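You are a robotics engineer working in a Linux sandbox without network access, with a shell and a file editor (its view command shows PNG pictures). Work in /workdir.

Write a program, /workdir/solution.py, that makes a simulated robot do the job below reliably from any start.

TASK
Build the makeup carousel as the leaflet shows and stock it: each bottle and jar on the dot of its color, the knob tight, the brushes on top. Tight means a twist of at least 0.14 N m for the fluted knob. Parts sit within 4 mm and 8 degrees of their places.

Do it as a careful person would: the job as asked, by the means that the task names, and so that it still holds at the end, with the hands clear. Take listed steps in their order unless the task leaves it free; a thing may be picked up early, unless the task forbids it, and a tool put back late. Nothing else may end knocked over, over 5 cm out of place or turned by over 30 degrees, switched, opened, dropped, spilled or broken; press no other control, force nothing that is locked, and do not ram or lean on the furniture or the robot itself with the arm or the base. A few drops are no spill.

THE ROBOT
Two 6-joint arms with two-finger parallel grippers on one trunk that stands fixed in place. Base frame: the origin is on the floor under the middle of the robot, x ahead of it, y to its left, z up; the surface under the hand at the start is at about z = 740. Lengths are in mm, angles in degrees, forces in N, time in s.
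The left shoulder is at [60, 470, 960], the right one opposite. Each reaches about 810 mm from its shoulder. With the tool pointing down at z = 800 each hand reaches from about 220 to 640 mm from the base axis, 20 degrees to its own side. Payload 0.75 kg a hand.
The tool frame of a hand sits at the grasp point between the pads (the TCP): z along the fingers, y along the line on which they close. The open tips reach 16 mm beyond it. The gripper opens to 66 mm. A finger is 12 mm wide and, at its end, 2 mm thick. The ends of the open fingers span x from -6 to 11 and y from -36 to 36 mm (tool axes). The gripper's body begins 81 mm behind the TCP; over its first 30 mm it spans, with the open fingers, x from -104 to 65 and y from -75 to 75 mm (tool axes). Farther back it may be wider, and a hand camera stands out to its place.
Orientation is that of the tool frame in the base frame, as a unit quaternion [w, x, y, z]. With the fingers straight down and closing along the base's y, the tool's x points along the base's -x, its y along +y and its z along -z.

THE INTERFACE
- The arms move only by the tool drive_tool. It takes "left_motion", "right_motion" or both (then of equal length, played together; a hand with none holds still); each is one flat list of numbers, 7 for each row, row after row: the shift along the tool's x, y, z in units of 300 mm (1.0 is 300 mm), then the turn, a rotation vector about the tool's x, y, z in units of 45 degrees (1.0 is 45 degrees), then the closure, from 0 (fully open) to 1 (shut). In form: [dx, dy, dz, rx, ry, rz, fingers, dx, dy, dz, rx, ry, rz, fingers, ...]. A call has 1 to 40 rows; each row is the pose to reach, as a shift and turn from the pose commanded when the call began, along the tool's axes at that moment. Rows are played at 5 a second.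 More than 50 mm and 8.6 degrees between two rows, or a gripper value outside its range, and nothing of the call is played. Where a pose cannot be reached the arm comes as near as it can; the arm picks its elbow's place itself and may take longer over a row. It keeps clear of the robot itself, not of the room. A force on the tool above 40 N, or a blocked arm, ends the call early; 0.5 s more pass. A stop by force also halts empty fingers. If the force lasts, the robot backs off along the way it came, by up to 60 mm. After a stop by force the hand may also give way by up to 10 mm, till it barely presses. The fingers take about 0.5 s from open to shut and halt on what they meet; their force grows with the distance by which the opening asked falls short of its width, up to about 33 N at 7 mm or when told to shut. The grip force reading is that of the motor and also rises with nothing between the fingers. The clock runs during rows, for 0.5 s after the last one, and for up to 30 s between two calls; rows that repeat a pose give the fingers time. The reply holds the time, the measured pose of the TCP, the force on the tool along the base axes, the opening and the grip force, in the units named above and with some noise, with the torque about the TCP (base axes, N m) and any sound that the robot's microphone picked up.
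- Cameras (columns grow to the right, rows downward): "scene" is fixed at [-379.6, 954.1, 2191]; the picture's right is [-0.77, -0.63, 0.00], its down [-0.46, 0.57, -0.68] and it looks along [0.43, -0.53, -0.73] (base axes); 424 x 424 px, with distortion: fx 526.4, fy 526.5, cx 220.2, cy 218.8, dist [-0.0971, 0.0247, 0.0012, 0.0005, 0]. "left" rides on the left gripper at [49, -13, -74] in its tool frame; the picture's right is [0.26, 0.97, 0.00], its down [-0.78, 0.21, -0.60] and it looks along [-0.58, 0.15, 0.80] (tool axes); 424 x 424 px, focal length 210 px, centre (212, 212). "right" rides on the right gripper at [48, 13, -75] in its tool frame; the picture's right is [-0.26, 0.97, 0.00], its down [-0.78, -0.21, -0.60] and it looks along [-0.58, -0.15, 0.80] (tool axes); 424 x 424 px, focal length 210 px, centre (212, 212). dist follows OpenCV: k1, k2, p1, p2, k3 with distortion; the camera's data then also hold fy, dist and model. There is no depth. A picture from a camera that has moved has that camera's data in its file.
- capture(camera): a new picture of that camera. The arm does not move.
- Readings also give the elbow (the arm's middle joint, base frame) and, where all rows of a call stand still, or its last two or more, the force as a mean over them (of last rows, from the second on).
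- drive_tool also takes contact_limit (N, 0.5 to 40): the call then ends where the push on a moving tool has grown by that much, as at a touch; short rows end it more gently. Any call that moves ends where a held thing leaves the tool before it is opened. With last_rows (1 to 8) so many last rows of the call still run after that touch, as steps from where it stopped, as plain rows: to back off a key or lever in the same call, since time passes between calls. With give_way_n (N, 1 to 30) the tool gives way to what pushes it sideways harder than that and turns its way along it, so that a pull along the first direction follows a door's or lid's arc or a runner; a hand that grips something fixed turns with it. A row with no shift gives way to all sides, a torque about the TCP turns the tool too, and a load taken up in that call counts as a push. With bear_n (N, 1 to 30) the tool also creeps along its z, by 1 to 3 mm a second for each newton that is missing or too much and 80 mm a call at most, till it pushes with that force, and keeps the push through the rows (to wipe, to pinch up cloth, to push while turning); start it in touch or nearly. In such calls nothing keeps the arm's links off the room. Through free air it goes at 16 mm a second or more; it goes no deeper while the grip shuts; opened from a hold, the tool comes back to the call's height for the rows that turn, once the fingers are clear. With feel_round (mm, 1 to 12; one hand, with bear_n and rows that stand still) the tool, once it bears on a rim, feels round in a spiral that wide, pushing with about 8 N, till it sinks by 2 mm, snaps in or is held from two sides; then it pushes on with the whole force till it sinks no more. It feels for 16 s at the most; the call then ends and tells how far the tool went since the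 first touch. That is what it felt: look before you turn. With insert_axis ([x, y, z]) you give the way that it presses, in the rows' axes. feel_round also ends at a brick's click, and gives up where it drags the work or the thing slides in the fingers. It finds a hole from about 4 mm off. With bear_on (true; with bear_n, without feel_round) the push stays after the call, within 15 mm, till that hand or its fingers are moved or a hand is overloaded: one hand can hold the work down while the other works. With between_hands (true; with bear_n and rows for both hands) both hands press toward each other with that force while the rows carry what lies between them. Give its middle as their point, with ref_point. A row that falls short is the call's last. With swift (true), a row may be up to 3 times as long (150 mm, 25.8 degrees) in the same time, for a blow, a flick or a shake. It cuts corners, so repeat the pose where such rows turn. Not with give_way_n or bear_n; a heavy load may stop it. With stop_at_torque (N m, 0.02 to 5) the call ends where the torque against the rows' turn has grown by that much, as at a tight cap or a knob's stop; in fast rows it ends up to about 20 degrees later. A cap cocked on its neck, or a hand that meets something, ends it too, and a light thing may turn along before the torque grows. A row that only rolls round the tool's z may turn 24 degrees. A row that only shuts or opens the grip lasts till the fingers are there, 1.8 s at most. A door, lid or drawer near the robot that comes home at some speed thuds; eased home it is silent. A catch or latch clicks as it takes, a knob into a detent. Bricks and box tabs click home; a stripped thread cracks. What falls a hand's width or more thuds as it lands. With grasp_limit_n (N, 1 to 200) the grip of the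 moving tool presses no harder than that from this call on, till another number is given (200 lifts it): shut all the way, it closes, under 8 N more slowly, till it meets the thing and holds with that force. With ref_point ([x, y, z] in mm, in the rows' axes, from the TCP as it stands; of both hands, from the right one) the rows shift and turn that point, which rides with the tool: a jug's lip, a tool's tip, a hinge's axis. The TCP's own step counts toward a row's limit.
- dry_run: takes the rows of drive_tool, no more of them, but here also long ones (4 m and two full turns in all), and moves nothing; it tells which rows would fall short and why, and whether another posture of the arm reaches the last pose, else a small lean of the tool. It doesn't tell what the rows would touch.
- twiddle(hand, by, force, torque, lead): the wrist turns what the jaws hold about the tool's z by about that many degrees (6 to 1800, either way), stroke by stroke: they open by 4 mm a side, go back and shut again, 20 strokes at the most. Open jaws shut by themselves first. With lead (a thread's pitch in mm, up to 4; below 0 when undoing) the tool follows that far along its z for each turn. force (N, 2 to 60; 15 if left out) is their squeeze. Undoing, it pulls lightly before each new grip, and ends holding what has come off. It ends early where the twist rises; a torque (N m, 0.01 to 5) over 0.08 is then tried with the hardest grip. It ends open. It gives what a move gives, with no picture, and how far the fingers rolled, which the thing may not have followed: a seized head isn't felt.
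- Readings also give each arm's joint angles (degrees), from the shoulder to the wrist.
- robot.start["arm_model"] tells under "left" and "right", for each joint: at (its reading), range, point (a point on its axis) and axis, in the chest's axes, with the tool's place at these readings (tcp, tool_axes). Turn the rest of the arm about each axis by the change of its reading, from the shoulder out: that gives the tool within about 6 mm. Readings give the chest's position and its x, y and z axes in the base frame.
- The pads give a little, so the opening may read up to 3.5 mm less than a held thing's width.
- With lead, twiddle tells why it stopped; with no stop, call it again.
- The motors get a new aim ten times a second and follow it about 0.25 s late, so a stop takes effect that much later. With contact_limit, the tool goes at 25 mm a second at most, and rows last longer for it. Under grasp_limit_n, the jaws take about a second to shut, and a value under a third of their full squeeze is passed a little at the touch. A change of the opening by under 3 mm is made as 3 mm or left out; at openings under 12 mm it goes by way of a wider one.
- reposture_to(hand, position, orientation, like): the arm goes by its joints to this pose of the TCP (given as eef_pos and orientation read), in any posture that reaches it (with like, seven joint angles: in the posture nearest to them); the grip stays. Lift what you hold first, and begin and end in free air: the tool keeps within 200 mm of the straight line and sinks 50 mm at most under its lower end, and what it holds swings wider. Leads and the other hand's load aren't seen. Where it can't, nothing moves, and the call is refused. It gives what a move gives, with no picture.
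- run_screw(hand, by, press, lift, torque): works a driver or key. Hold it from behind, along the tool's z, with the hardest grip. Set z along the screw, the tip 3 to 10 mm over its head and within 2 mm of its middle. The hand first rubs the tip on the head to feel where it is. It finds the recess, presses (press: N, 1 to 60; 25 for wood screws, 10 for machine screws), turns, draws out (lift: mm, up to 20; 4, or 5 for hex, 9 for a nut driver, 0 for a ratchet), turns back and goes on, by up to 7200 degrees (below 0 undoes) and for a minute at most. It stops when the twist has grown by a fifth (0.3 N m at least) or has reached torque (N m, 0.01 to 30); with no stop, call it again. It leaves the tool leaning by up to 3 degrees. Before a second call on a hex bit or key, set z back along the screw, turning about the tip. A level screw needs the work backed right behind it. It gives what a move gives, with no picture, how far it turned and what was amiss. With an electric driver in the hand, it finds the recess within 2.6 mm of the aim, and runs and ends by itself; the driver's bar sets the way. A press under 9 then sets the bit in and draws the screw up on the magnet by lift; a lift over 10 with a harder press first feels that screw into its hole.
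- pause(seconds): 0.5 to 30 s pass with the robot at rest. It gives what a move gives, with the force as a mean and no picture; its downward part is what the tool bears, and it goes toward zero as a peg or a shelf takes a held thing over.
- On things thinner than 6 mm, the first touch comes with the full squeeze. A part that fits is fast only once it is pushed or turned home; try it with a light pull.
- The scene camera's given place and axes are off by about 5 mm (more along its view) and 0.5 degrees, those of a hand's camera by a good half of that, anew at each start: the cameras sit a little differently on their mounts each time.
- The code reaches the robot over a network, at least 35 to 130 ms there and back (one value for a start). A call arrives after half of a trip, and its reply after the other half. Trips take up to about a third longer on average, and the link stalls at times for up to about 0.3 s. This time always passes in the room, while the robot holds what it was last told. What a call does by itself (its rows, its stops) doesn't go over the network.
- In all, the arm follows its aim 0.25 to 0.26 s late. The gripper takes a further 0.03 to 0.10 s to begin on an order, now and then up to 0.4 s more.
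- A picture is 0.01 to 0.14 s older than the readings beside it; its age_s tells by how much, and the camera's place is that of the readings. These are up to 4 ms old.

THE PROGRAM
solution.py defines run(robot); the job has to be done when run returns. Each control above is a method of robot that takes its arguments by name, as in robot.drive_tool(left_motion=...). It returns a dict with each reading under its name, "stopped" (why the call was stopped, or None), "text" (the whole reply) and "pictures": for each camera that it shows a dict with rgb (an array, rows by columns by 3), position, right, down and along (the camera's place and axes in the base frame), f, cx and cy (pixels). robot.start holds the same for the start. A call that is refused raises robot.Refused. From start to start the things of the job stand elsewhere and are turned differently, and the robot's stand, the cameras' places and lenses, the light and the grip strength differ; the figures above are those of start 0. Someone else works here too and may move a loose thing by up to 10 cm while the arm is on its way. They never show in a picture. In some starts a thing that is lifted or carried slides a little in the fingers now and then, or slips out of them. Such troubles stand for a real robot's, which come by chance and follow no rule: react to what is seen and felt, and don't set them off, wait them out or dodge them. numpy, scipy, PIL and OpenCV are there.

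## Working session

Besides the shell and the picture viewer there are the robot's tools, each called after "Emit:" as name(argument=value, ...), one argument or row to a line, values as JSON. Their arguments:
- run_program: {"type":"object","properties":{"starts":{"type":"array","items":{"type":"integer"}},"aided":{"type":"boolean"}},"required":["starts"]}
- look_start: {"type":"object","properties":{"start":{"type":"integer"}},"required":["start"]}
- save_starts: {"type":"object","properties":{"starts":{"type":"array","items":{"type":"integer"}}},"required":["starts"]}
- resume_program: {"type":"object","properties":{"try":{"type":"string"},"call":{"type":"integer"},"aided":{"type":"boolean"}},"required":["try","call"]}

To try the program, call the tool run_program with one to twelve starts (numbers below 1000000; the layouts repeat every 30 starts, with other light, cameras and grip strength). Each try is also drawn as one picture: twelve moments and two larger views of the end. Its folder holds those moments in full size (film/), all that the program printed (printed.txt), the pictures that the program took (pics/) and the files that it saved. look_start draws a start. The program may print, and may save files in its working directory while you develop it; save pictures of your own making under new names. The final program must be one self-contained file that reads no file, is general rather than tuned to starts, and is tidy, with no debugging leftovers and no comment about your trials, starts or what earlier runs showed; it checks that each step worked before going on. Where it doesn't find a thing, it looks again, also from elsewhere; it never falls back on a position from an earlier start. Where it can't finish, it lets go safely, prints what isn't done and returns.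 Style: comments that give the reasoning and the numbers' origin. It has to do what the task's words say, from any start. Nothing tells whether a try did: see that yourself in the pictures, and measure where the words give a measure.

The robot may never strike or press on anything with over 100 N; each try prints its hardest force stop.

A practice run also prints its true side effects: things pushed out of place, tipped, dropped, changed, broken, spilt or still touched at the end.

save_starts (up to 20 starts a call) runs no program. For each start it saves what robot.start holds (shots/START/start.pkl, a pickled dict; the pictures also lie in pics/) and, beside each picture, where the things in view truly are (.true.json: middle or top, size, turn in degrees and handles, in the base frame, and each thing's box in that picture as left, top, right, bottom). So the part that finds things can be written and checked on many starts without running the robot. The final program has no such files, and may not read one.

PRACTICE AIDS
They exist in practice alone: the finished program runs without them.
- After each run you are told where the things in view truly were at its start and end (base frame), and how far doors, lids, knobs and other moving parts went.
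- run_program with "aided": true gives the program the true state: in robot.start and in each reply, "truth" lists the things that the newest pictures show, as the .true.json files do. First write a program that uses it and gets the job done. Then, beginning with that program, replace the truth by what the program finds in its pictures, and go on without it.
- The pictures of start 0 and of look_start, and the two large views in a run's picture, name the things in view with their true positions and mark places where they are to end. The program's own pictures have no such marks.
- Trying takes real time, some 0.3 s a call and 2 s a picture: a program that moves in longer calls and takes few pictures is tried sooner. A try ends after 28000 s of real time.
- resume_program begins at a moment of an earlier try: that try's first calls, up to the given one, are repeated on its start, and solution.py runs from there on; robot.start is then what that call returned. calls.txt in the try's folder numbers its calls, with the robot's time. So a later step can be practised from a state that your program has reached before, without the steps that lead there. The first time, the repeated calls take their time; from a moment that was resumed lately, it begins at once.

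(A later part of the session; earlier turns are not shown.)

```bash
cd /workdir; cat src/k_hands.py
```

```text
# ------------------------------------------------------------------------------- looking

def rest_pose(side):
    return leaning((300, -470 * MIRROR[side], 1080), 0, 0)


# The right hand's views for the survey (x, y, z, yaw, tilt), mirrored for the left one. They
# cover the table between them, and differ in every joint, which the calibration needs.
VIEWS = ((260, -440, 1030, 15, -10), (420, -480, 1090, 105, -20), (480, -500, 1090, 90, -10),
         (400, -500, 1040, -30, 0), (360, -380, 1060, 15, -20), (340, -260, 1030, 15, -20),
         (460, -180, 1060, -60, -10), (360, -60, 1000, 60, -10), (260, -100, 1030, 30, -10))
RESTING = (6, 6, 0.15, 0.1, 0.1, 4)   # spreads of a thing that can only have slid and turned
# Of an outline in its right place, 0.65 and more lies on edges; in a wrong place, under 0.5.
SEEN = 0.56
GLIMPSE = 0.08   # a smaller share of an outline tells nothing


class Eyes:
    """Moves the hand cameras about, and keeps the world model true to their pictures."""

    def __init__(self, robot):
        self.world = World()
        self.arms = left, right = Arm(robot, "left"), Arm(robot, "right")
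        left.mate, right.mate = right, left
        self.planner = Planner(self.world, self.arms)

    def tour(self, arm, aside=0):
        """Pictures of an arm's half of the table, taken from high above anything on it."""
        s, pictures = MIRROR[arm.side], []
        for x, y, z, yaw, tilt in VIEWS:
            T = leaning((x - abs(aside) / 2, y * s, z), (yaw + aside) * s, tilt)
            arm.track(swing(arm.q, arm.reading_for(T)))
            pictures.append(arm.look())
        arm.track(swing(arm.q, arm.reading_for(rest_pose(arm.side))))
        return pictures

    def survey(self, aside):
        """Calibrates both arms and finds the kit, with the views turned aside by some degrees."""
        for arm in self.arms:
            arm.calibration = Calibration(arm.side)
            arm.track(swing(arm.q, arm.reading_for(rest_pose(arm.side))))
        tours = [self.tour(arm, aside) for arm in self.arms]
        own_fingers = [finger_sighting(tour, OPEN) for tour in tours]
        adjust(own_fingers, {})
        pictures = tours[0] + tours[1]
        for p in pictures:
            p.cover_fingers(OPEN)
        sightings, places = colour_sightings(pictures)
        adjust(own_fingers + sightings, places)
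        # The landmarks' edges sharpen the calibration enough to tell the smaller things apart.
        for kinds in (LANDMARKS, KIT):
            missing = self.world.search(kinds, pictures)
            self.world.refine(pictures, own_fingers)
        if missing:
            raise Trouble("not found: " + ", ".join(kind.name for kind in missing))
        self.world.tell_twins_apart(pictures)
        self.world.table = Table(pictures, self.world.things)
        self.world.unpack_rack()

    def park(self, arm):
        if norm(arm.T[:2, 3] - rest_pose(arm.side)[:2, 3]) > 40 or arm.T[2, 3] < 1040:
            arm.track(self.planner.route(arm, rest_pose(arm.side)))

    def travel(self, arm, T):
        if arm.mate.closure < 1:
            self.park(arm.mate)
        arm.track(self.planner.route(arm, T))

    def view(self, arm, point, distance, turned=0):
        """A picture of a point from above."""
        self.travel(arm, self.planner.viewpoint(arm, point, distance, turned))
        arm.open_to(OPEN)
        return arm.look()

    def spot(self, thing, picture, span=3, enough=SEEN):
        """Corrects the place of a thing at rest. Returns whether it is there, or None if it is hidden."""
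        fit = self.world.sight(thing, picture, span, RESTING)
        if fit.visible > GLIMPSE and fit.match < 0.7 and thing.kind in (TURNTABLE, DECK):
            # These turn at a touch, with all that is on them.
            before = thing.local
            self.world.find_turn(thing, [picture], np.arange(-44, 45, 2), 5)
            fit = max(fit, self.world.sight(thing, picture, 5, RESTING), key=evidence)
            thing.local = before
        self.log("spot", thing.name, offset(thing.T, picture.camera @ fit.T)[[0, 1, 2, 5]], round(fit.match, 2), round(fit.visible, 2))
        if fit.visible < GLIMPSE:
            return None
        if fit.match > enough:
            thing.slide(picture.camera @ fit.T)
        return fit.match > enough

    def find_near(self, thing, least):
        """Looks for a thing round its last place, standing or toppled. Returns whether it was found."""
        arm, pictures, found = self.planner.nearer_arm(thing.spot), [], False
        for turned in (0, 70, -70):
            # The last look is a close one, and after a failed try the views are not the same again.
            turned += wrap(137.5 * len(thing.tried)) / 5
            pictures.append(self.view(arm, np.array([*thing.disc[0], TABLE_Z]), 240 if found else 330, turned))
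            # By its outline alone, a squat thing on its head would pass for one that stands.
            if not thing.lies and thing.kind not in SQUAT and self.spot(thing, pictures[-1], 6, 0.7):
                return True
            if len(pictures) > 1:
                found = self.world.locate(thing, pictures, least, lost=True) or found
        return found and any(self.spot(thing, p, 6) for p in self.world.best_views(thing, pictures)[:2])

    def find_again(self, thing):
        """Like find_near, and then all over the table, which leaves fewer things to take it for."""
        if self.find_near(thing, 0.3):
            return True
        for arm in self.arms:
            self.park(arm)
        pictures = self.tour(self.arms[0]) + self.tour(self.arms[1])
        return self.world.locate(thing, pictures, 0.15, lost=True) and self.find_near(thing, 0.2)

    def find_in_rack(self, divider):
        """Looks how a divider stands that may have fallen back. If it has not, it is on the table."""
        rack, below = divider.home.host, upright(*divider.spot, TABLE_Z)
        if divider.parent is None:
            divider.put(divider.home.T, rack)
        arm = self.planner.nearer_arm(rack.spot)
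        pictures = [self.view(arm, rack.T[:3, 3], 300, turned) for turned in (0, 70)]
        self.spot(rack, pictures[0], 6, 0.45)   # dividers that stand amiss lower its match
        found = self.world.find_rest(divider, pictures, IN_SLOT + BESIDE_SLOT)
        for other in self.world.riders(rack):   # it may have pushed its neighbours over
            if other is not divider:
                self.world.find_rest(other, pictures, IN_SLOT)
        self.log("lean", found, [offset(t.home.T, t.T @ t.lean).round() for t in self.world.riders(rack)])
        if not found:
            divider.put(below)
            divider.lean = np.eye(4)
        if not any(self.spot(rack, p, 6) for p in pictures):
            self.find_again(rack)
            raise Trouble("the rack is not where it was")

    def gauge(self, arm, thing):
        """Takes out what height error the survey has left, by how big a wide part looks from close
        by. Returns the pictures."""
        pictures = [self.view(arm, thing.T[:3, 3], 220, turned) for turned in (50, -50)]
        fits = [(p, self.world.sight(thing, p, 6, (5, 5, 5, 1, 1, 4))) for p in pictures]
        poses = [p.camera @ fit.T for p, fit in fits if fit.match > SEEN]
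        self.log("gauge", arm.side, [(round((p.camera @ f.T)[2, 3] - thing.T[2, 3], 1), round(f.match, 2)) for p, f in fits])
        if poses:
            arm.calibration.sag += np.clip(np.mean([T[2, 3] for T in poses]) - thing.T[2, 3], -4, 4)
        self.spot(thing, pictures[-1], 6)
        return pictures

    def post(self, arm, seat):
        """A hand sees its own divider edge on. This posts the other hand where it sees its face."""
        helper, guide = arm.mate, seat.guide
        T = self.planner.lookout(helper, arm, seat)
        if T is None:
            return
        self.travel(helper, T)
        helper.open_to(OPEN)
        across, along = helper.look(), arm.look()
        for picture in (across, along):
            self.spot(guide, picture, 4)
        # The arms' calibrations differ by a millimetre or two. What both see takes that out.
        fit, top = self.world.sight(guide, across, 4, (3, 3, 1.5, 0.2, 0.2, 0.5)), UP * seat.entry
        helper.skew = across.skew = (carry(guide.T, top) - carry(across.camera @ fit.T, top)) * (fit.match > SEEN)
        self.log("post", helper.skew, round(fit.match, 2), round(fit.visible, 2))
        if self.see_held(arm, across) is not None:
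            self.see_held(arm, along)

    def fit_held(self, arm, picture, spreads, may_slide=True):
        """Corrects how the load lies in the fingers, within spreads in the tool's axes. Returns by
        how much (mm) its foot was off, or None if it is not to be made out."""
        thing, about = arm.held, inverse(arm.held.local) @ pose(PAD)
        expected, others = inverse(picture.camera) @ thing.T, self.world.in_the_way(thing, picture.camera)
        fit = picture.fit(thing.kind.shape, expected, firmness(spreads, about), others, (6, 4, 3, 2, 1.5, 1.5))
        self.log("held", picture.calibration.side, offset(expected @ about, fit.T @ about), round(fit.match, 2), round(fit.visible, 2))
        if fit.visible < GLIMPSE:
            return 0.0
        # Between flat pads it can slide two ways and swing about the line on which they close.
        for far, good in ((9, 0.72), (21, 0.6)):
            if may_slide and fit.match < good:
                slides = itertools.product(range(-far, far + 1, 3), range(-6, 22, 3), range(-15 - far, 16 + far, 4))
                poses = [thing.T @ about @ nudge((x, 0, z, 0, swung, 0)) @ inverse(about) for x, z, swung in slides]
                if not thing.kind.grip.period:   # held by a round cap, it can also twist
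                    poses += [thing.T @ upright(0, 0, 0, by) for by in range(-42, 45, 6)]
                loose = firmness(np.maximum(spreads, (4, 0, 4, 0, 5, 0)), about)
                best = self.world.sight_among(thing, picture, poses, 3, loose)
                self.log("slid?", offset(expected @ about, best.T @ about), round(best.match, 2), round(best.visible, 2))
                fit = best if best.match > 0.65 and evidence(best) > 1.2 * evidence(fit) else fit
        if fit.match < 0.45:
            return None
        thing.put(picture.camera @ fit.T, arm)
        return norm(offset(expected, fit.T)[:3])

    def see_held(self, arm, picture):
        """Like fit_held, with each camera trusted for what it can tell."""
        if arm.held.kind is not DIVIDER:
            return self.fit_held(arm, picture, (0.7, 0.4, 0.3, 0.5, 1.5, 1.5))
        if by_edges(arm.held, arm.width):   # it is held at just two points
            return self.fit_held(arm, picture, (1.5, 1, 1.5, 2, 4, 2))
        if picture.calibration is not arm.calibration:
            return self.fit_held(arm, picture, (2, 0.02, 2, 0.02, 3, 0.02))
        return self.fit_held(arm, picture, (0.02, 0.4, 0.02, 0.5, 0.02, 1.5), may_slide=False) or 0.0

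    def see_pressing(self, arm, seat):
        """Looks how the load lies while it may press on its seat. Returns the nudge of its lead from
        where that belongs, and by how many degrees the push rocks the carousel."""
        picture, guide, lead = arm.watcher.look(), seat.guide, pose(arm.held.kind.lead)
        self.see_held(arm, picture)
        T = guide.T
        if guide.kind in (TURNTABLE, DECK):
            # It rocks about the edge of the glide ring, by up to 5 degrees.
            ring = self.world.one(RING)
            pivot = upright(*ring.spot, ring.T[2, 3] + RING.height, heading((seat.T @ lead)[:2, 3] - ring.spot))
            pivot = pivot @ pose((RING.radius, 0, 0))
            poses = [pivot @ nudge((0, 0, 0, 0, rock, 0)) @ inverse(pivot) @ spun(T, yaw)
                     for rock in (0, 2.5, 5) for yaw in (-3, 0, 3)]
            fit = self.world.sight_among(guide, picture, poses, 2, firmness((2, 2, 0.3, 1, 2, 4), inverse(T) @ pivot))
            self.log("rocked", offset(T, picture.camera @ fit.T), round(fit.match, 2), round(fit.visible, 2))
            if fit.visible > GLIMPSE:
                T = picture.camera @ fit.T if fit.match > SEEN else T
        lie = offset(T @ inverse(guide.T) @ seat.T @ lead, arm.held.T @ lead)
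        self.log("lie", lie, round(lean_of(T), 1), arm.reply[arm.side + "_force"])
        return lie, lean_of(T)

    def see_seated(self, thing, picture):
        """Whether a picture shows a thing in its seat (True), amiss near it (its pose) or not at all (None)."""
        seat, radius = thing.seat, thing.ball[1]
        if thing.kind is DIVIDER and abs(unit(picture.camera[:3, 3] - thing.ball[0]) @ thing.T[:3, 1]) < 0.25:
            return None   # edge on
        self.spot(seat.guide, picture)
        fit = self.world.sight(thing, picture, 2, (0.7, 0.7, 4, 0.7, 0.7, 2))
        if fit.match < 0.68 and fit.visible > GLIMPSE:
            leans = np.arange(-3, 4) * min(8, 200 / radius)
            poses = [raised(thing.T, height) @ nudge((0, 0, 0, a, b, c)) for height, a, b, c in itertools.product(
                np.linspace(0, min(seat.entry + 2, 24), 3), leans, leans, leans[::3] if thing.kind.period else [0])]
            amiss = self.world.sight_among(thing, picture, poses, 6, firmness((3, 3, 4, 4, 4, 6)))
            fit = amiss if evidence(amiss) > 1.2 * evidence(fit) else fit
        T = picture.camera @ fit.T
        d = offset(thing.T, T)
        self.log("after", d, round(fit.match, 2), round(fit.visible, 2))
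        if fit.match < 0.6 or fit.visible < GLIMPSE:
            return None
        # The turntable is judged by its height alone: it hides the foot, which may have been pushed.
        aside = norm(d[:2]) * (thing.kind is not TURNTABLE)
        return True if aside < 4.5 and d[2] < min(6, seat.entry / 2) and lean_of(T) < 6 else T


# ------------------------------------------------------------------------------ handling

class Hands(Eyes):
    """Picks things up and sets them down."""

    def confirm(self, thing, picture, span):
        # Seen edge on, a divider hardly shows its place. What it stands in does, if less sharply.
        shown, enough = (thing.parent, 0.45) if thing.kind is DIVIDER and thing.parent else (thing, SEEN)
        # Some views show only faint edges. What was found there time and again needs less proof.
        if not self.spot(shown, picture, span, max(enough - 0.06 * (len(thing.tried) - 1), 0.35)):
            raise Trouble("the %s is not where it was" % thing.name)

    def pick(self, thing, plan):
        arm, T = plan.arm, thing.T @ plan.grasp
        thing.tried.append(T)
        depth = thing.depth(T)
        behind = T @ pose((0, 0, max(depth + 50, TRAVEL_Z - T[2, 3] + 17) / T[2, 2]))
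        q = arm.calibration.reading_for(behind)
        direct = lean_of(T) > 135 and strain(q) < np.inf and self.planner.clearance(arm, q, OPEN, self.arms) > 8
        if direct:
            self.travel(arm, behind)
            arm.open_to(OPEN)
        self.confirm(thing, arm.look() if direct else self.view(arm, thing.T[:3, 3], 260), 8)
        over = raised(thing.T @ plan.grasp, depth + 12)
        if direct:
            arm.line(over, 15)
        else:
            self.travel(arm, over)
        self.confirm(thing, arm.look(), 5)
        arm.open_to(plan.opening)
        T = thing.T @ plan.grasp
        over = raised(T, depth + 3)
        if thing.kind is DIVIDER and not thing.lies:   # however it leans, the fingers have to straddle its top
            over = over @ pose(carry(inverse(over) @ thing.T @ thing.lean, UP * DIVIDER.height) * (0, 1, 0))
        arm.line(over, 15)
        arm.line(T, 8)
        arm.settle(T, PAD, (1.2, 1.2, 1.3, 2, 2, 2), 4)
        origin = None if thing.parent else Seat(None, thing.T, 360)
        self.take(thing, plan)
        thing.origin = origin

    def take(self, thing, plan):
        """Shuts the fingers on a thing that is between them."""
        arm, T = plan.arm, thing.T @ plan.grasp
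        if by_edges(thing, plan.width):   # they are only 4 mm high, and a hard grip would shoot it away
            arm.line(raised(T, -3), 4, free=False)
            arm.shut(12)
        else:
            arm.shut()
        self.log("grip", arm.gap, offset(T, arm.T))
        if not max(plan.width - 4, 1.2) < arm.gap < plan.width + 2 + 2 * by_edges(thing, plan.width):
            arm.open_to(plan.opening)
            raise Trouble("the fingers missed the " + thing.name)
        # The fingers have centred it between them, and squared it up if it has flat sides.
        miss = carry(inverse(arm.T) @ T, PAD) - PAD
        thing.parent, thing.local = arm, pose(miss * (1, 0, 1)) @ inverse(plan.grasp)
        arm.held, arm.width, thing.tried, thing.lean = thing, plan.width, [], np.eye(4)

    def hand_over(self, giver, seat):
        """Passes a divider that is meant for a seat to the other hand."""
        divider, taker = giver.held, giver.mate
        T, plan = self.planner.meeting(giver, seat)
        self.log("meet", round(plan.cost, 1), round(180 - lean_of(plan.grasp)), lean_of(T))
        self.travel(giver, T @ inverse(divider.local))
        self.see_held(giver, giver.look())
        self.travel(taker, divider.T @ plan.grasp @ pose(-UP * 110))
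        try:
            for back, gap in ((50, OPEN), (0, plan.opening)):
                taker.open_to(gap)
                picture = taker.look()   # the arms' calibrations differ: the taker goes by what it sees
                fit = self.world.sight(divider, picture, 10, (3, 3, 3, 2, 2, 2))
                self.log("offered", offset(divider.T, picture.camera @ fit.T), round(fit.match, 2), round(fit.visible, 2))
                if fit.match > SEEN:
                    divider.put(picture.camera @ fit.T, giver)
                taker.line(divider.T @ plan.grasp @ pose(-UP * back), 10)
            taker.settle(divider.T @ plan.grasp, PAD, (1.5, 1.5, 1.5, 2, 2, 2), 3)
            self.take(divider, plan)
        finally:
            free = giver if taker.held else taker
            free.held = None
            free.open_to(free.gap + 30)
            free.line(free.T @ pose(-UP * 100), 15)

    def at(self, arm, seat, height):
        """The tool's pose that holds its load so far above a seat."""
        return raised(seat.T @ inverse(arm.held.local), height)

    def height(self, arm, seat):
        return arm.held.T[2, 3] - seat.T[2, 3]

    def aim(self, arm, seat):
        """Looks at the load and at its seat. Returns by how much the load had slid, or None."""
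        picture = arm.watcher.look()
        slid = self.see_held(arm, picture)
        if seat.guide and self.spot(seat.guide, picture, 4) is False and seat.guide.parent is None:
            raise Trouble("the %s is not where it was" % seat.guide.name)
        return slid

    def bring(self, arm, seat):
        """Brings the load over a seat and looks at both. Returns the seat, turned to suit the arm."""
        for _ in range(3):
            turned = self.planner.best_turn(arm, seat)
            if turned is None:
                raise Trouble("the %s cannot be set down the way it lies in the fingers" % arm.held.name)
            self.travel(arm, self.at(arm, turned, seat.entry + 25))
            if grooved(arm.held, seat):
                self.post(arm, turned)
            slid = self.aim(arm, seat)
            if slid is None and seat.host:
                raise Trouble("the %s does not lie in the fingers as it should" % arm.held.name)
            if slid is None or slid < 6:
                break
        return turned

    def enter(self, arm, seat):
        """Gets the load started in its seat. The joints scatter by about as much as the seats
        forgive, so it may land on the rim: then it is lifted and tried again, a little aside."""
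        thing, hover = arm.held, seat.entry + 3
        for attempt in range(14):
            # The golden angle spreads the later tries evenly round the aim.
            aside = turn(2, 137.5 * attempt)[:, 0] * seat.play / 2 * np.sqrt(max(attempt - 2, 0))
            if grooved(thing, seat):   # the groove is 7 mm deep, and the column's top is in the way behind it
                aside += min(1.5 + 0.5 * attempt, 3) * seat.T[:3, 0]
            arm.line(shifted(self.at(arm, seat, hover), aside), 8)
            if attempt:
                self.aim(arm, seat)
            over = shifted(self.at(arm, seat, hover), aside)
            arm.settle(over, carry(thing.local, thing.kind.lead), (0.8, 0.8, 2, 1.5, 1.5, 2), 3)
            for push in (0, 4):
                goal = max(seat.entry - seat.chamfer - 2.5, -1.5) - push
                arm.line(raised(over, goal - hover), 4, free=False)
                lie, rock = self.see_pressing(arm, seat)
                if askew(lie, seat):
                    break
                if lie[2] < seat.inside:
                    return
                if lie[2] > seat.entry - 2 or rock > 2.5:
                    break
            hover = np.clip(lie[2] + 3, hover, seat.entry + 10)   # clear of what it has met
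        raise Trouble("the %s does not go into its place" % thing.name)

    def lower(self, arm, seat):
        """Lowers the load until the seat bears it. Where it sticks, it is eased, and turned a little."""
        for stalls, wiggle in enumerate((0, 0, 1.2, -1.2, 2.4, -2.4, 0)):
            if stalls:
                stuck = self.height(arm, seat)
                arm.line(self.at(arm, seat, np.clip(seat.inside - 2, stuck + 3, stuck + 10)), 6, free=False)
                self.realign(arm, seat)
            height, before = self.height(arm, seat), np.inf
            while 1.5 < height < before - 4:
                before, goal = height, max(height - 10, -2.1)
                T = spun(self.at(arm, seat, goal), wiggle, carry(seat.T, arm.held.kind.lead))
                arm.line(T, 5, free=False)
                height = self.height(arm, seat)
                self.log("lowered", round(goal), offset(seat.T, arm.held.T), arm.reply[arm.side + "_force"])
            if height < 3.5 or (seat.host is None and stalls):
                break
        arm.relax()

    def realign(self, arm, seat):
        """Looks again, part way down, and lines a divider up with its grooves."""
        self.aim(arm, seat)
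        if grooved(arm.held, seat):
            T = self.at(arm, seat, self.height(arm, seat))
            arm.settle(T, carry(arm.held.local, DIVIDER.lead), (1.5, 1.5, 4, 2, 2, 0.8), 2)

    def release(self, arm, T, parent=None):
        """Lets go of the load, which is then at T, and rises clear of it."""
        thing, arm.held = arm.held, None
        thing.put(T, parent)
        arm.open_to(max(arm.width, thing.kind.grip.width) + 9)   # a brush's head is wider than its handle
        arm.line(raised(arm.T, max(thing.depth(arm.T), 0) + 21), 12)

    def set_down(self, arm, seat):
        """Sets the load on the table."""
        seat = self.bring(arm, seat)
        arm.line(self.at(arm, seat, 6), 10)
        self.lower(arm, seat)
        self.release(arm, pose((*arm.held.spot, seat.T[2, 3]), seat.T[:3, :3]))

    def insert(self, arm, seat):
        """Puts the load into a seat. Returns the seat, as it was turned."""
        seat = self.bring(arm, seat)
        try:
            self.enter(arm, seat)
            if grooved(arm.held, seat):
                # Sliding down the column, it can turn the carousel, and would then miss its second
                # groove, which is 15 mm high.
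                self.lower(arm, seat._replace(local=raised(seat.local, 23)))
                self.realign(arm, seat)
            self.lower(arm, seat)
            lie, _ = self.see_pressing(arm, seat)
            # What sticks in the last part of the way drops home as the fingers open.
            if lie[2] > min(seat.inside, 10) or (lie[2] > 3.5 and askew(lie, seat)):
                raise Trouble("the %s sticks" % arm.held.name)
        except Trouble:
            if arm.grips:
                raise
            # It has left the fingers right over its seat. The check will show where it went.
        self.release(arm, seat.T, seat.host)
        return seat


def by_edges(thing, width):
    """Whether a thing is a divider that is held by its edges, if it is so wide between the pads."""
    return thing.kind is DIVIDER and width > DIVIDER.grip.width


def grooved(thing, seat):
    """Whether a thing is a divider on its way into the carousel."""
    return thing.kind is DIVIDER and seat.host is not None and seat.host.kind is TURNTABLE


def askew(lie, seat):
    """Whether a part lies too far aside or leans too much to be in its seat. The taller that is, the
    more an error of a degree or two in the carousel's lean adds to the measure."""
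    return norm(lie[:2]) > 4 + seat.entry / 35 or norm(lie[3:5]) > 7
```

```bash
cd /workdir; cat src/j_plan.py
```

```text
# ------------------------------------------------------------------------------- planning

TRAVEL_Z = TABLE_Z + 145   # over the tallest loose thing, wherever someone may have put it
MEETING = np.array([320.0, 0.0, TABLE_Z + 300])   # midway between the arms, a hand's width above the carousel
BRACE_GAP, HANDOVER_GAP = 18, 36
TILTS = (0, 10, 20, 28, 36, 44, 50, 53, 56, -12, -24)
TOPPLED_TILTS = (40, 50, 60, 75, 90, 105, 120, 135, 145)   # from the part's axis, like TILTS

# A way to move a thing: the arm, the tool's pose in the thing's frame, how wide the thing is
# there, and how far the fingers open to take it.
Plan = collections.namedtuple("Plan", "cost arm grasp width opening")


def leaning(position, yaw, tilt):
    """A tool that points down, and tilt degrees toward yaw. Its camera is on the opposite side."""
    return pose(position, turn(2, yaw) @ turn(1, -tilt) @ POINTING_DOWN)


def facing(point, yaw, tilt, distance):
    """A leaning tool whose camera sees a point from some distance, a little short of the fingertips."""
    return leaning(point, yaw, tilt) @ pose(np.array([0.33, 0, -0.94]) * distance + (-48, 0, 75))


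def turns(period):
    return range(0, 360, period or 15)


def moved_balls(T, balls):
    return np.c_[carry(T, balls[:, :3]), balls[:, 3]]


def room_between(these, those):
    """The least distance between two sets of balls, in space or in a plane."""
    return (np.linalg.norm(these[:, None, :-1] - those[:, :-1], axis=-1) - these[:, -1:] - those[:, -1]).min()


def within_reach(side, T):
    """The pose T, drawn toward the shoulder as far as the arm needs."""
    wrist = T[:3, 3] - T[:3, 2] * HAND - SHOULDER[side]
    excess = norm(wrist[:2]) - np.sqrt(max(590 ** 2 - wrist[2] ** 2, 0))
    return shifted(T, -max(excess, 0) * unit(wrist * (1, 1, 0)))


class Planner:
    """Chooses grasps and ways that the arms can reach and that touch nothing."""

    def __init__(self, world, arms):
        self.world, self.arms = world, arms
        self.keep_clear = []   # discs (spot, radius) on which nothing is to be parked

    def nearer_arm(self, spot):
        return min(self.arms, key=lambda arm: norm(spot - SHOULDER[arm.side][:2]))

    def clearance(self, arm, q, gap, apart=(), load=None):
        """The room round an arm in a posture, and round its load (kind, pose in the tool's frame).
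        apart lists the things and arms that don't count."""
        balls = arm.balls(q, gap)
        # The fingertips may come close to the table top; the rest of the hand may not.
        body = balls[balls[:, 3] > 0]
        least = min((body[:, 2] - body[:, 3]).min() - TABLE_Z, balls[:, 2].min() - TABLE_Z + 10)
        # The robot keeps clear of itself by its readings, not by where the hand truly is.
        least = min(least, room_to_stand(moved_balls(chain(arm.side, q)[0], hand_balls(arm.side, round(gap)))))
        if load:
            balls = np.vstack([balls, moved_balls(arm.calibration.tool(q) @ load[1], load[0].balls)])
        for other in self.arms:
            if other is not arm and other not in apart:
                least = min(least, room_between(balls, other.balls(other.q, other.gap)) - 10)
        return min(least, self.world.clearance(balls, apart))

    def posture_cost(self, arm, T, lift, mass):
        """How awkward it is for an arm to come straight down to T from lift mm above."""
        if lean_of(T) < 118 or abs(T[2, 1]) > 0.5:   # the hand, or one of its fingers, would lie too low
            return np.inf
        postures = [arm.calibration.reading_for(raised(T, by)) for by in (0, lift)]
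        cost = sum(strain(q) for q in postures) + (T[2, 1] / 0.25) ** 2
        return cost if cost < np.inf and gravity_load(arm.side, postures[0], mass)[1] < SHOULDER_LIMIT else np.inf

    def crowding(self, arm, T, gap, apart, least=2.5):
        """How close the hand comes to other things on its way down to T, as a cost."""
        room = min(self.clearance(arm, arm.reading_for(raised(T, by)), gap, [*apart, *self.arms]) for by in (3, 18, 35))
        return np.inf if room < least else 3 * max(0, 1 - room / 14) ** 2

    def lift_over(self, seat):
        return max(TRAVEL_Z - seat.T[2, 3], seat.entry + 25, 35)

    def grasps(self, arm, thing, seat):
        """The tool's poses, in a standing thing's frame, in which an arm might hold it: (cost, pose, width)."""
        grip = thing.kind.grip
        tilts = [tilt for tilt in TILTS if tilt >= grip.tilt - 24 or seat.host is None]
        for point, yaw, tilt in itertools.product(grip.points, turns(grip.period), tilts):
            if not grip.period:   # one of the turns is to point straight away from the shoulder
                yaw += heading(carry(thing.T, point)[:2] - SHOULDER[arm.side][:2]) - yaw_of(thing.T)
            # A tool that leans backward hides the seat from its camera. A deep grip is the safer.
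            cost = (max(tilt, 0) / 40) ** 2 + (min(tilt - grip.tilt * bool(seat.host), 0) / 18) ** 2 + 2 * (tilt > 45)
            cost += 0.1 * (point[2] - grip.points[0][2])
            # At the very end of the reach, the fingers' last millimetres have to do.
            yield cost, leaning(point, yaw, tilt) @ pose(-PAD - UP * 4 * (tilt > 45)), grip.width

    def toppled_grasps(self, arm, thing):
        """The same for a thing that has fallen over. A tool that slants toward its foot can then also
        hold it upright. Where it is round, the tool may lean sideways, with a shallower grip."""
        kind, down = thing.kind, heading(-thing.T[2, :2])
        for cost, z, period in ((0, kind.grip.points[0][2], kind.grip.period), (0.5, BELLY[kind], kind.period)):
            sideways = range(0, 360, 20) if thing.inverted else (0,) if period else (0, -20, 20)
            for aside, tilt, way in itertools.product(sideways, TOPPLED_TILTS, (1, -1)):
                grasp = leaning((0, 0, z), down + aside + 90 - 90 * way, tilt * way)
                grasp = grasp @ pose(-PAD - UP * 3 * bool(aside or thing.inverted))
                if lean_of(thing.T @ grasp) > 118:
                    width = kind.width(grasp) if cost else kind.grip.width
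                    hand = moved_balls(grasp, hand_balls(arm.side, round(width) + 3))
                    if (kind.shape.distance(hand[:, :3]) - hand[:, 3]).min() > 0:
                        yield cost, grasp, width

    def edge_grasps(self, divider):
        """The same for a divider that lies flat. Only near its top is it narrow enough for the fingers,
        between its tall and its slanted edge, 35.8 degrees apart. The tool leans over it, so that
        the squeeze drives this wedge up into the fingers and not out of their tips."""
        down = -np.sign(divider.T[2, 1])
        between = pose((-16.4, 2 * down, 86.3), turn(1, -17.9))
        for tilt, way in itertools.product((102, 110, 120), (1, -1)):
            corner = FINGER[int(way < 0)] * (1, 0, 1)   # the one that comes down on the table
            yield tilt / 20, between @ leaning((0, 0, 0), 90 * (down + 1 - way), tilt * way) @ pose(-corner), 58.5

    def plan(self, thing, seat, lift=None):
        """The cheapest way to take a thing to a seat, or None. With lift, it only rises so far."""
        options, known, mass = [], {}, thing.kind.mass
        spare = 13 if thing.kind is DIVIDER else 16 if thing.lies else 22

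        def cached(function, arm, T, *more):
            key = (function, arm, *np.round(T[:3].ravel(), 2), more[0])
            if key not in known:
                known[key] = function(arm, T, *more)
            return known[key]

        for arm in self.arms:
            for cost, grasp, width in (self.grasps(arm, thing, seat) if not thing.lies else
                                       self.edge_grasps(thing) if thing.home else self.toppled_grasps(arm, thing)):
                T = thing.T @ grasp
                cost += sum(3 * np.exp(-(norm(offset(T, tried)) / 22) ** 2) for tried in thing.tried)
                cost += self.posture_cost(arm, T, lift or max(TRAVEL_Z - thing.T[2, 3], 35), mass)
                if thing.kind is FOOT:   # it is best pushed with a pad, not dragged by their friction
                    cost += 1.5 - 1.5 * abs(T[:2, 1] @ unit(seat.T[:2, 3] - thing.spot))
                if cost < np.inf:
                    for end in (seat.turned(by).T @ grasp for by in turns(seat.period)):
                        total = cost + 1.5 * cached(self.posture_cost, arm, end, lift or self.lift_over(seat), mass)
                        if total < np.inf:
                            options.append((Plan(total, arm, grasp, width, min(OPEN, width + spare)), T, end))
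        best = None
        for plan, T, end in sorted(options, key=lambda option: option[0].cost):
            if best and plan.cost >= best.cost:
                break
            cost = plan.cost + cached(self.crowding, plan.arm, T, plan.opening, [thing])
            if cost < (best.cost if best else np.inf):
                cost += cached(self.crowding, plan.arm, end, plan.width + 9, [thing])
                if cost < (best.cost if best else np.inf):
                    best = plan._replace(cost=cost)
        return best

    def best_turn(self, arm, seat, lift=None):
        """The seat, turned so that the arm best brings what it holds there; None if it can't."""
        thing, offers = arm.held, []
        for by in turns(seat.period):
            turned = seat.turned(by)
            T = turned.T @ inverse(thing.local)
            cost = 1.5 * self.posture_cost(arm, T, lift or self.lift_over(seat), arm.mass)
            if cost < np.inf:   # the grip's own error may use up the plan's margin
                offers.append((cost + self.crowding(arm, T, arm.width + 9, [thing], least=0), turned))
        cost, turned = min(offers, key=lambda offer: offer[0], default=(np.inf, None))
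        return turned if cost < np.inf else None

    def viewpoint(self, arm, point, distance, turned):
        """A pose from which an arm's camera sees a point from above, some distance away. The hand
        is turned by about so many degrees from pointing away from its shoulder."""
        outward, offers = heading(point[:2] - SHOULDER[arm.side][:2]), []
        for yaw, tilt, farther in itertools.product(range(-180, 180, 30), (-20, -5, 10, 25), (0, 50)):
            T = facing(point, yaw, tilt, distance + farther)
            T = raised(T, max(0, TRAVEL_Z + 20 - T[2, 3]))
            cost = (wrap(yaw - turned - outward) / 60) ** 2 + (tilt / 30) ** 2 + farther / 25
            offers.append((cost + strain(arm.calibration.reading_for(T)), T))
        for cost, T in sorted(offers, key=lambda offer: offer[0]):
            if cost < np.inf and self.clearance(arm, arm.reading_for(T), OPEN, self.arms) > 15:
                return T
        return within_reach(arm.side, leaning((*point[:2], TRAVEL_Z + 110), outward, 30))

    def lookout(self, helper, arm, seat):
        """A pose from which a helper sees the face of the divider that an arm holds over a seat, all
        the way down, or None."""
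        swept = np.vstack([arm.balls(arm.reading_for(raised(arm.T, -by)), arm.gap) for by in (0, 60, 120)])
        point, offers = carry(seat.T, (-10, 0, 105)), []
        for yaw, tilt, distance in itertools.product(turns(0), (20, 35, 50), (230, 280, 330)):
            T, edge_on = facing(point, yaw, tilt, distance), np.cos(np.radians(yaw - yaw_of(seat.T))) ** 2
            if edge_on < 0.7:
                cost = 3 * edge_on + ((tilt - 35) / 20) ** 2 + distance / 80
                offers.append((cost + strain(helper.calibration.reading_for(T)), T))
        for cost, T in sorted(offers, key=lambda offer: offer[0]):
            if cost < np.inf:
                q = helper.reading_for(T)
                if self.clearance(helper, q, OPEN) > 25 and room_between(helper.balls(q, OPEN), swept) > 35:
                    return T
        return None

    def meeting(self, giver, seat):
        """How an arm can pass a divider to the other one: the divider's pose in the air, and a plan.
        If that arm cannot take it to the seat, it holds the outer corner and leaves the top free."""
        taker, divider, held = giver.mate, giver.held, inverse(giver.held.local)
        grasps = [(8, leaning((30, 0, 20), 90 + 90 * way, 115 * way) @ pose(-PAD)) for way in (1, -1)]
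        for cost, grasp, width in self.grasps(taker, divider, seat):
            cost += 1.5 * self.posture_cost(taker, seat.T @ grasp, self.lift_over(seat), DIVIDER.mass)
            if cost < 8:
                grasps.append((cost + self.crowding(taker, seat.T @ grasp, width + 9, [divider]), grasp))
        own, offers = moved_balls(held, hand_balls(giver.side, round(giver.gap))), []
        grasps = [(cost, grasp) for cost, grasp in sorted(grasps, key=lambda offer: offer[0])
                  if room_between(own, moved_balls(grasp, hand_balls(taker.side, HANDOVER_GAP))) > 15]
        inward = heading(MEETING - SHOULDER[giver.side])
        for yaw, tilt, roll in itertools.product(range(-60, 61, 20), (15, 30, 45, 60), range(0, 360, 20)):
            T = leaning(MEETING, inward + yaw, tilt) @ upright(0, 0, 0, roll) @ divider.local
            awkward = strain(giver.calibration.reading_for(T @ held)) + (tilt / 60) ** 2
            for cost, grasp in grasps[:8] if awkward < np.inf else ():
                if lean_of(T @ grasp) > 115:
                    cost += sum(strain(taker.calibration.reading_for(T @ grasp @ pose(-UP * by))) for by in (0, 110))
                    offers.append((cost + awkward + ((180 - lean_of(T @ grasp)) / 60) ** 2, T, grasp))
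        cost, T, grasp = min(offers, key=lambda offer: offer[0], default=(np.inf, None, None))
        if cost == np.inf:
            raise Trouble("the divider cannot be passed to the %s hand" % taker.side)
        return T, Plan(cost, taker, grasp, DIVIDER.grip.width, HANDOVER_GAP)

    def brace(self, arm):
        """How an arm can pinch the outer end of a divider, clear of a hand that turns the knob:
        the divider and the tool's pose in its frame."""
        def profile(balls):
            return np.c_[np.linalg.norm(balls[:, :2], axis=1), balls[:, 2:]]

        on_knob = raised(self.world.one(DECK).T, DECK_FLOOR + 29) @ leaning((0, 0, 0), 0, 0) @ pose(-PAD)
        swept, offers = hand_balls(arm.side, 40), []
        for divider, tilt in itertools.product(self.world.all(DIVIDER), range(10, 55, 5)):
            grasp = leaning((36, 0, 42), 0, -tilt) @ pose(-PAD)
            postures = [arm.calibration.reading_for(divider.T @ grasp @ pose((0, 0, -back))) for back in (0, 35, 70)]
            cost = sum(strain(q) for q in postures)
            if cost < np.inf:
                room = min(self.clearance(arm, q, BRACE_GAP, [divider, *self.arms]) for q in postures)
                balls = moved_balls(inverse(on_knob), arm.balls(postures[0], BRACE_GAP))
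                spare = room_between(profile(balls), profile(swept))
                if room > 3 and spare > 8:
                    offers.append((cost + 10 / room + 30 / spare, divider, grasp))
        if not offers:
            raise Trouble("the %s hand cannot hold the carousel" % arm.side)
        return min(offers, key=lambda offer: offer[0])[1:]

    def route(self, arm, goal):
        """Readings that take an arm, with what it holds, up, over everything and down to a pose."""
        load = arm.held and (arm.held.kind, arm.held.local)
        lowest = hand_balls(arm.side, round(arm.gap))
        lowest = np.vstack([lowest, moved_balls(load[1], load[0].balls)]) if load else lowest

        def room(q):
            return self.clearance(arm, q, arm.gap, [arm.held], load)

        def over(T, height):
            balls = moved_balls(T, lowest)
            return within_reach(arm.side, raised(T, max(0, height - (balls[:, 2] - balls[:, 3]).min())))

        offers = []
        for height, inward in itertools.product(TRAVEL_Z + np.array([0, 30, 60, 95, 130]), (0, 60, 120)):
            a, b = over(arm.T, height), over(goal, height)
            across = swing(arm.reading_for(a), arm.reading_for(b))
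            if inward:   # a swing bulges away from the shoulder; this draws its middle in
                middle = arm.calibration.tool((across[0] + across[-1]) / 2)
                drawn = shifted(middle, inward * unit((SHOULDER[arm.side] - middle[:3, 3]) * (1, 1, 0)))
                drawn = arm.calibration.reading_for(drawn)
                if strain(drawn) == np.inf:
                    continue
                bend = np.sin(np.pi * eased(len(across)))
                across = list(across + np.outer(bend, drawn - (across[0] + across[-1]) / 2))
            readings = across
            if norm(offset(arm.T, a)) > 4:
                readings = arm.straight(arm.T, a, 30) + readings
            if norm(offset(b, goal)) > 0.1:
                readings = readings + arm.straight(b, goal, 30)
            between = [(p + q) / 2 for p, q in zip(across, across[1:])]
            offers.append((min(room(q) for q in across + between), readings))
            if offers[-1][0] > 14:
                break
        least, readings = max(offers, key=lambda offer: offer[0])
        if least < 4:
            raise Trouble("no free way for the %s arm" % arm.side)
        return readings

    def parking(self, thing, mover, taker, avoid=(), lying=False):
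        """Seats on the bare table, the best first, that one arm reaches and another reaches with ease."""
        spots = np.mgrid[220:660:15.0, -640:640:15.0].reshape(2, -1).T
        discs = [t.disc for t in self.world.loose() if t is not thing] + [*self.keep_clear, *avoid]
        room = np.min([np.linalg.norm(spots - at, axis=1) - radius for at, radius in discs], 0)
        room = np.minimum(room, self.world.table.room(spots) + 15) - max(thing.kind.radius, lying * thing.ball[1] - 22)
        spots, room = spots[room > 28], room[room > 28]
        costs = np.maximum(0, 1 - room / 70) * 3 + np.linalg.norm(spots - thing.spot, axis=1) / 400
        # Next to a wall, the hand has no room to turn. Next to the robot, it cannot slant toward a lying thing.
        costs += np.maximum(0, 1 - self.world.table.read(self.world.table.open, spots) / 170) * 10
        costs += lying * np.maximum(0, 295 - spots[:, 0]) / 10
        for arm, far in ((mover, 620), (taker, 530)):
            reach = np.linalg.norm(spots - SHOULDER[arm.side][:2], axis=1)
            costs += (np.maximum(0, reach - far) ** 2 + np.maximum(0, 280 - reach) ** 2) / 45 ** 2
        seats = []
        for spot in spots[np.argsort(costs)]:
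            if all(norm(spot - seat.T[:2, 3]) > 40 for seat in seats) and len(seats) < 10:
                seats.append(Seat(None, upright(*spot, TABLE_Z)))
        return seats

    def stowage(self, thing, seat=None, avoid=()):
        """A plan and a parking place, off the discs to avoid, where a thing then stands; or None.
        With a seat, an arm has to be able to take it on from there to that."""
        mover = self.nearer_arm(thing.spot)
        for taker in self.arms[::-1] if seat else [mover]:
            for parking in self.parking(thing, mover, taker, avoid):
                plan = self.plan(thing, parking)
                with thing.supposed(parking.T):
                    if plan and (not seat or self.plan(thing, seat)):
                        return plan, parking
        return None

    def relaying(self, thing):
        """Like stowage, for a toppled thing that cannot be stood up from where it is: it is laid
        on its side in the open, with its foot pointing away from an arm or across that arm's way."""
        mover, flat = self.nearer_arm(thing.spot), thing.T
        if thing.inverted:
            flat = raised(TOPPLED[thing.kind][0][1][0], TABLE_Z)
        middle = carry(flat, UP * thing.kind.height / 2) * (1, 1, 0)
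        for parking, across in itertools.product(self.parking(thing, mover, mover, lying=True), (90, -90, 180)):
            at = parking.T[:3, 3] * (1, 1, 0)
            across += heading(at - SHOULDER[mover.side]) - heading(flat[:2, 2])
            parking = Seat(None, shifted(spun(flat, across, middle), at - middle), 360 * bool(thing.kind.period))
            plan = self.plan(thing, parking)
            with thing.supposed(parking.T):
                if plan and self.stowage(thing):
                    return plan, parking
        return None

    def site(self):
        """Where to build: a spot that both arms reach well and that few things have to leave.
        Returns it and these things, and keeps the foot's way there clear from now on."""
        foot, offers = self.world.one(FOOT), []
        for spot in [foot.spot, *np.mgrid[310:480:10.0, -160:100:10.0].reshape(2, -1).T]:
            left, right = (norm(spot - SHOULDER[side][:2]) for side in ("left", "right"))
            # The right arm sets most parts and needs to point straight down over the middle.
            cost = (max(0, right - 520) / 22) ** 2 + (max(0, left - 580) / 35) ** 2
            if spot[0] < 310 or right > 545 or cost > 25 or self.world.table.room(spot) < FOOT.radius - 5:
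                continue
            lane = np.linspace(foot.spot, spot, 12)
            blockers = []
            for t in self.world.loose():
                beside_lane = np.linalg.norm(lane - t.spot, axis=1).min() - t.kind.radius - FOOT.radius
                beside_rim = norm(spot - t.spot) - t.kind.radius - TURNTABLE.radius
                # The ring and the turntable are gone by the time the carousel is wide. The knob
                # and the brushes are taken from beside it when it is tall.
                needed = -np.inf if t.kind in (RING, TURNTABLE) else 45 if t.kind in (KNOB, BRUSH) else 22
                if t is not foot and (beside_lane < 8 + t.kind.height / 8 or beside_rim < needed):
                    blockers.append(t)
                    cost += {EMPTY_RACK: np.inf, TURNTABLE: 6, DECK: 3}.get(t.kind, 1)
            discs = [(at, FOOT.radius) for at in lane] + [(spot, TURNTABLE.radius + 25)]
            offers.append((cost + norm(spot - foot.spot) / 300, spot, discs, blockers))
        cost, *choice = min(offers, key=lambda offer: offer[0], default=(np.inf,))
        if cost == np.inf:
            raise Trouble("no room for the carousel within reach of both arms")
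        spot, self.keep_clear, blockers = choice
        return spot, blockers
```

```bash
cd /workdir; cat dev/spy.py dev/flat3.py dev/flat2.py; cat tools/build.py
```

```text
import pickle, time, io, os, sys
np.set_printoptions(linewidth=200,suppress=True,precision=2)
class Spy:
    def __init__(s,robot):
        s._r=robot;s.start=robot.start;s.Refused=robot.Refused;s.n=0;s.f=open('log.pkl','wb');s.put(('start',{},robot.start))
    def put(s,x): pickle.dump(x,s.f);s.f.flush()
    def __getattr__(s,name):
        f=getattr(s._r,name)
        def call(**kw):
            r=f(**kw);s.n+=1;s.put((name,kw,r));return r
        return call
def _kinds():
    return {('%s%d'%(k.name,k is EMPTY_RACK)):k for k in KIT+[DIVIDER,EMPTY_RACK]}
def save_state(obj,robot):
    class P(pickle.Pickler):
        def persistent_id(s,o):
            if o is robot: return 'robot'
            if isinstance(o,Kind): return '%s%d'%(o.name,o is EMPTY_RACK)
            if isinstance(o,type) and globals().get(o.__name__) is o and o.__module__==Kind.__module__: return 'class '+o.__name__
    f=io.BytesIO();P(f).dump(obj);return f.getvalue()
def load_state(b,robot):
    class U(pickle.Unpickler):
        def persistent_load(s,k): return robot if k=='robot' else Job if k=='class Slippy' else globals()[k[6:]] if k.startswith('class ') else _kinds()[k]
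    h=U(io.BytesIO(b)).load();h.arms[0].mate,h.arms[1].mate=h.arms[::-1]
    for t in h.world.things: t.tried=getattr(t,'tried',[]);t.lean=getattr(t,'lean',np.eye(4));t.home=t.home and t.home._replace(period=360)
    return h
def harness(robot,body):
    import builtins,traceback,resource
    robot=Spy(robot);t0=time.time();count=collections.Counter();out=open('log.txt','w');said=[]
    def log(*a): builtins.print(robot.n,*a,file=out,flush=True)
    def say(*a): log('SAY',*a);said.append(' '.join(map(str,(robot.n,*a))))
    globals()['print']=say
    Eyes.log=lambda s,*a:log(*a)
    def mark(s,k):
        count[k]+=1;k+=str(count[k]);robot.put({k:(robot.n,save_state(s,robot))})
        log('MARK',k,round(time.time()-t0),round(time.process_time()),resource.getrusage(0).ru_maxrss//1000)
    Eyes.mark=mark
    def seen(s): robot.capture(camera='scene');s.mark('trouble')
    Eyes.seen=seen
    try: body(robot)
    except Exception as e: log(traceback.format_exc());said.append('END %r %s'%(e,[f.name for f in traceback.extract_tb(e.__traceback__)][2:]))
    builtins.print(*[s[:110] for s in said[-3:]],sep='\n')
def tell(job,robot,thing):
    r=robot.capture(camera='scene')
    job.log('TRUTH',[(t['centre'],t.get('tilt')) for t in r.get('truth') or [] if t['name']=='divider'],'MODEL',thing.ball[0].round(),round(lean_of(thing.T)))
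def run(robot):
    def body(robot):
        rs=np.random.RandomState(int(abs(np.asarray(robot.start['pictures']['scene']['rgb']).sum()))%10**6);done=[]
        class Slippy(Job):
            def pick(s,thing,plan):
                if thing.kind is DIVIDER: tell(s,robot,thing)
                Job.pick(s,thing,plan)
                if thing.kind is DIVIDER and thing not in done and len(done)<DROPS:
                    done.append(thing);arm=plan.arm;P=s.planner
                    seats=P.parking(thing,arm,arm,[(s.world.one(TURNTABLE).spot,170)],lying=True)
                    seat=next(x for x in (P.best_turn(arm,seats[i]) for i in rs.permutation(len(seats)//2+1)) if x)
                    s.log('TEST drop',seat.T[:2,3])
                    s.travel(arm,s.at(arm,seat,rs.uniform(60,140))@nudge((0,0,0,rs.uniform(-6,6),0,0)))
                    arm.open_to(30);arm.open_to(OPEN);arm.shut()
                    raise Trouble('the %s slipped out of the fingers'%thing.name)
            def hand_over(s,giver,seat):
                thing=giver.held;Job.hand_over(s,giver,seat);tell(s,robot,thing)
        Slippy.__qualname__='Slippy';globals()['Slippy']=Slippy
        job=Slippy(robot);job.patience=16
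        for phase in (job.build,job.leave):
            try: phase()
            except Trouble as trouble: print("Giving up: %s."%trouble)
        print("Not done: "+"; ".join(job.undone()) if job.undone() else "The carousel is built and stocked.")
    harness(robot,body)
DROPS=4
def tell(job,robot,thing):
    r=robot.capture(camera='scene')
    job.log('TRUTH',[(t['centre'],t.get('tilt')) for t in r.get('truth') or [] if t['name']=='divider' and t.get('tilt')],'MODEL',thing.ball[0].round(),round(lean_of(thing.T)))
def drop(job,thing,way):
    P=job.planner;arm=job.arms[1]
    seats=P.parking(thing,arm,arm,lying=True)
    plan,seat=next((p,s) for s in seats for p in [P.plan(thing,s)] if p and p.arm is arm)
    job.pick(thing,plan);seat=P.best_turn(arm,seat)
    seat=seat._replace(local=seat.T@pose((0,-way*40,0)))
    job.travel(arm,job.at(arm,seat,25));arm.line(seat.T@pose((0,0,8),turn(0,-way*18))@inverse(thing.local),10)
    arm.open_to(OPEN);arm.held=None
    arm.line(raised(arm.T,60),20);thing.put(upright(*thing.spot,TABLE_Z));job.find_again(thing)
def run(robot):
    def body(robot):
        job=Job(robot);job.find_kit();job.mark('survey');w=job.world;P=job.planner;arm=job.arms[1]
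        thing=w.all(DIVIDER)[0];drop(job,thing,1);job.mark('found');home=thing.ball[0].copy()
        for tilt,sb,force in ((90,85,6),(90,85,15),(90,85,200),(100,85,12),(75,85,6),(75,85,15),(59,85,6),(45,85,6),(90,85,3)):
            down=-np.sign(thing.T[2,1]);at=np.array([-44,171.9])+sb*np.array([.307,-.952])
            between=pose((at[0],2*down,at[1]),turn(1,-17.9));offers=[]
            for way in (1,-1):
                corner=FINGER[int(way>0)]*(1,0,1) if tilt<90 else np.array([2.15-4.95*way*(tilt==90)+4.95*way*(tilt>90),0,17.1])
                if tilt==90: corner=np.array([2.15,0,17.1])
                if tilt>90: between=between@pose((0,0,-2.5))
                g=between@leaning((0,0,0),90*(down+1-way),tilt*way)@pose(-corner)
                offers.append((P.posture_cost(arm,thing.T@g,100,.05)+P.crowding(arm,thing.T@g,66,[thing]),way,g))
            cost,way,g=min(offers,key=lambda o:o[0]);job.log('TEST',tilt,sb,force,way,cost)
            if cost==np.inf: continue
            try:
                job.travel(arm,raised(thing.T@g,70));arm.open_to(OPEN);job.spot(thing,arm.look(),8)
                arm.line(raised(thing.T@g,20),15);job.spot(thing,arm.look(),5);T=thing.T@g
                arm.line(raised(T,1),8);arm.settle(raised(T,1),PAD,(1.2,1.2,1.3,2,2,2),4);arm.line(raised(arm.T,-3.5),4,free=False)
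                job.log('miss',offset(T,arm.T),arm.reply['right_force'])
                arm.closure=1.0;arm.play([arm.aim]*8,grasp_limit_n=force);job.log('gap',arm.gap,arm.reply['right_grip_force']);arm.look()
                if arm.gap>40:
                    for up in (12,40,110):
                        arm.line(raised(T,up),8,free=False);job.log('lifted',up,arm.gap);arm.look();tell(job,robot,thing)
                    arm.line(raised(T,2),8,free=False)
                arm.open_to(OPEN);arm.line(raised(arm.T,50),15)
            except Trouble as e: job.log('trouble',e);arm.open_to(OPEN)
            if not job.spot(thing,job.view(arm,thing.ball[0],250),10,.8): job.find_again(thing)
            tell(job,robot,thing)
    harness(robot,body)
import sys,glob,re
src=''.join(open(f).read() for f in sorted(glob.glob('/workdir/src/*.py')))
if len(sys.argv)==1:
    src=re.sub(r'(?m)^ *self\.(log|mark|seen)\(.*\)\n','',src)
for f in sys.argv[1:]: src+='\n\n'+open('/workdir/dev/spy.py').read()+'\n\n'+open(f'/workdir/dev/{f}.py').read()
open('/workdir/solution.py','w').write(src);compile(src,'solution.py','exec');print(len(src.splitlines()),'lines')
```

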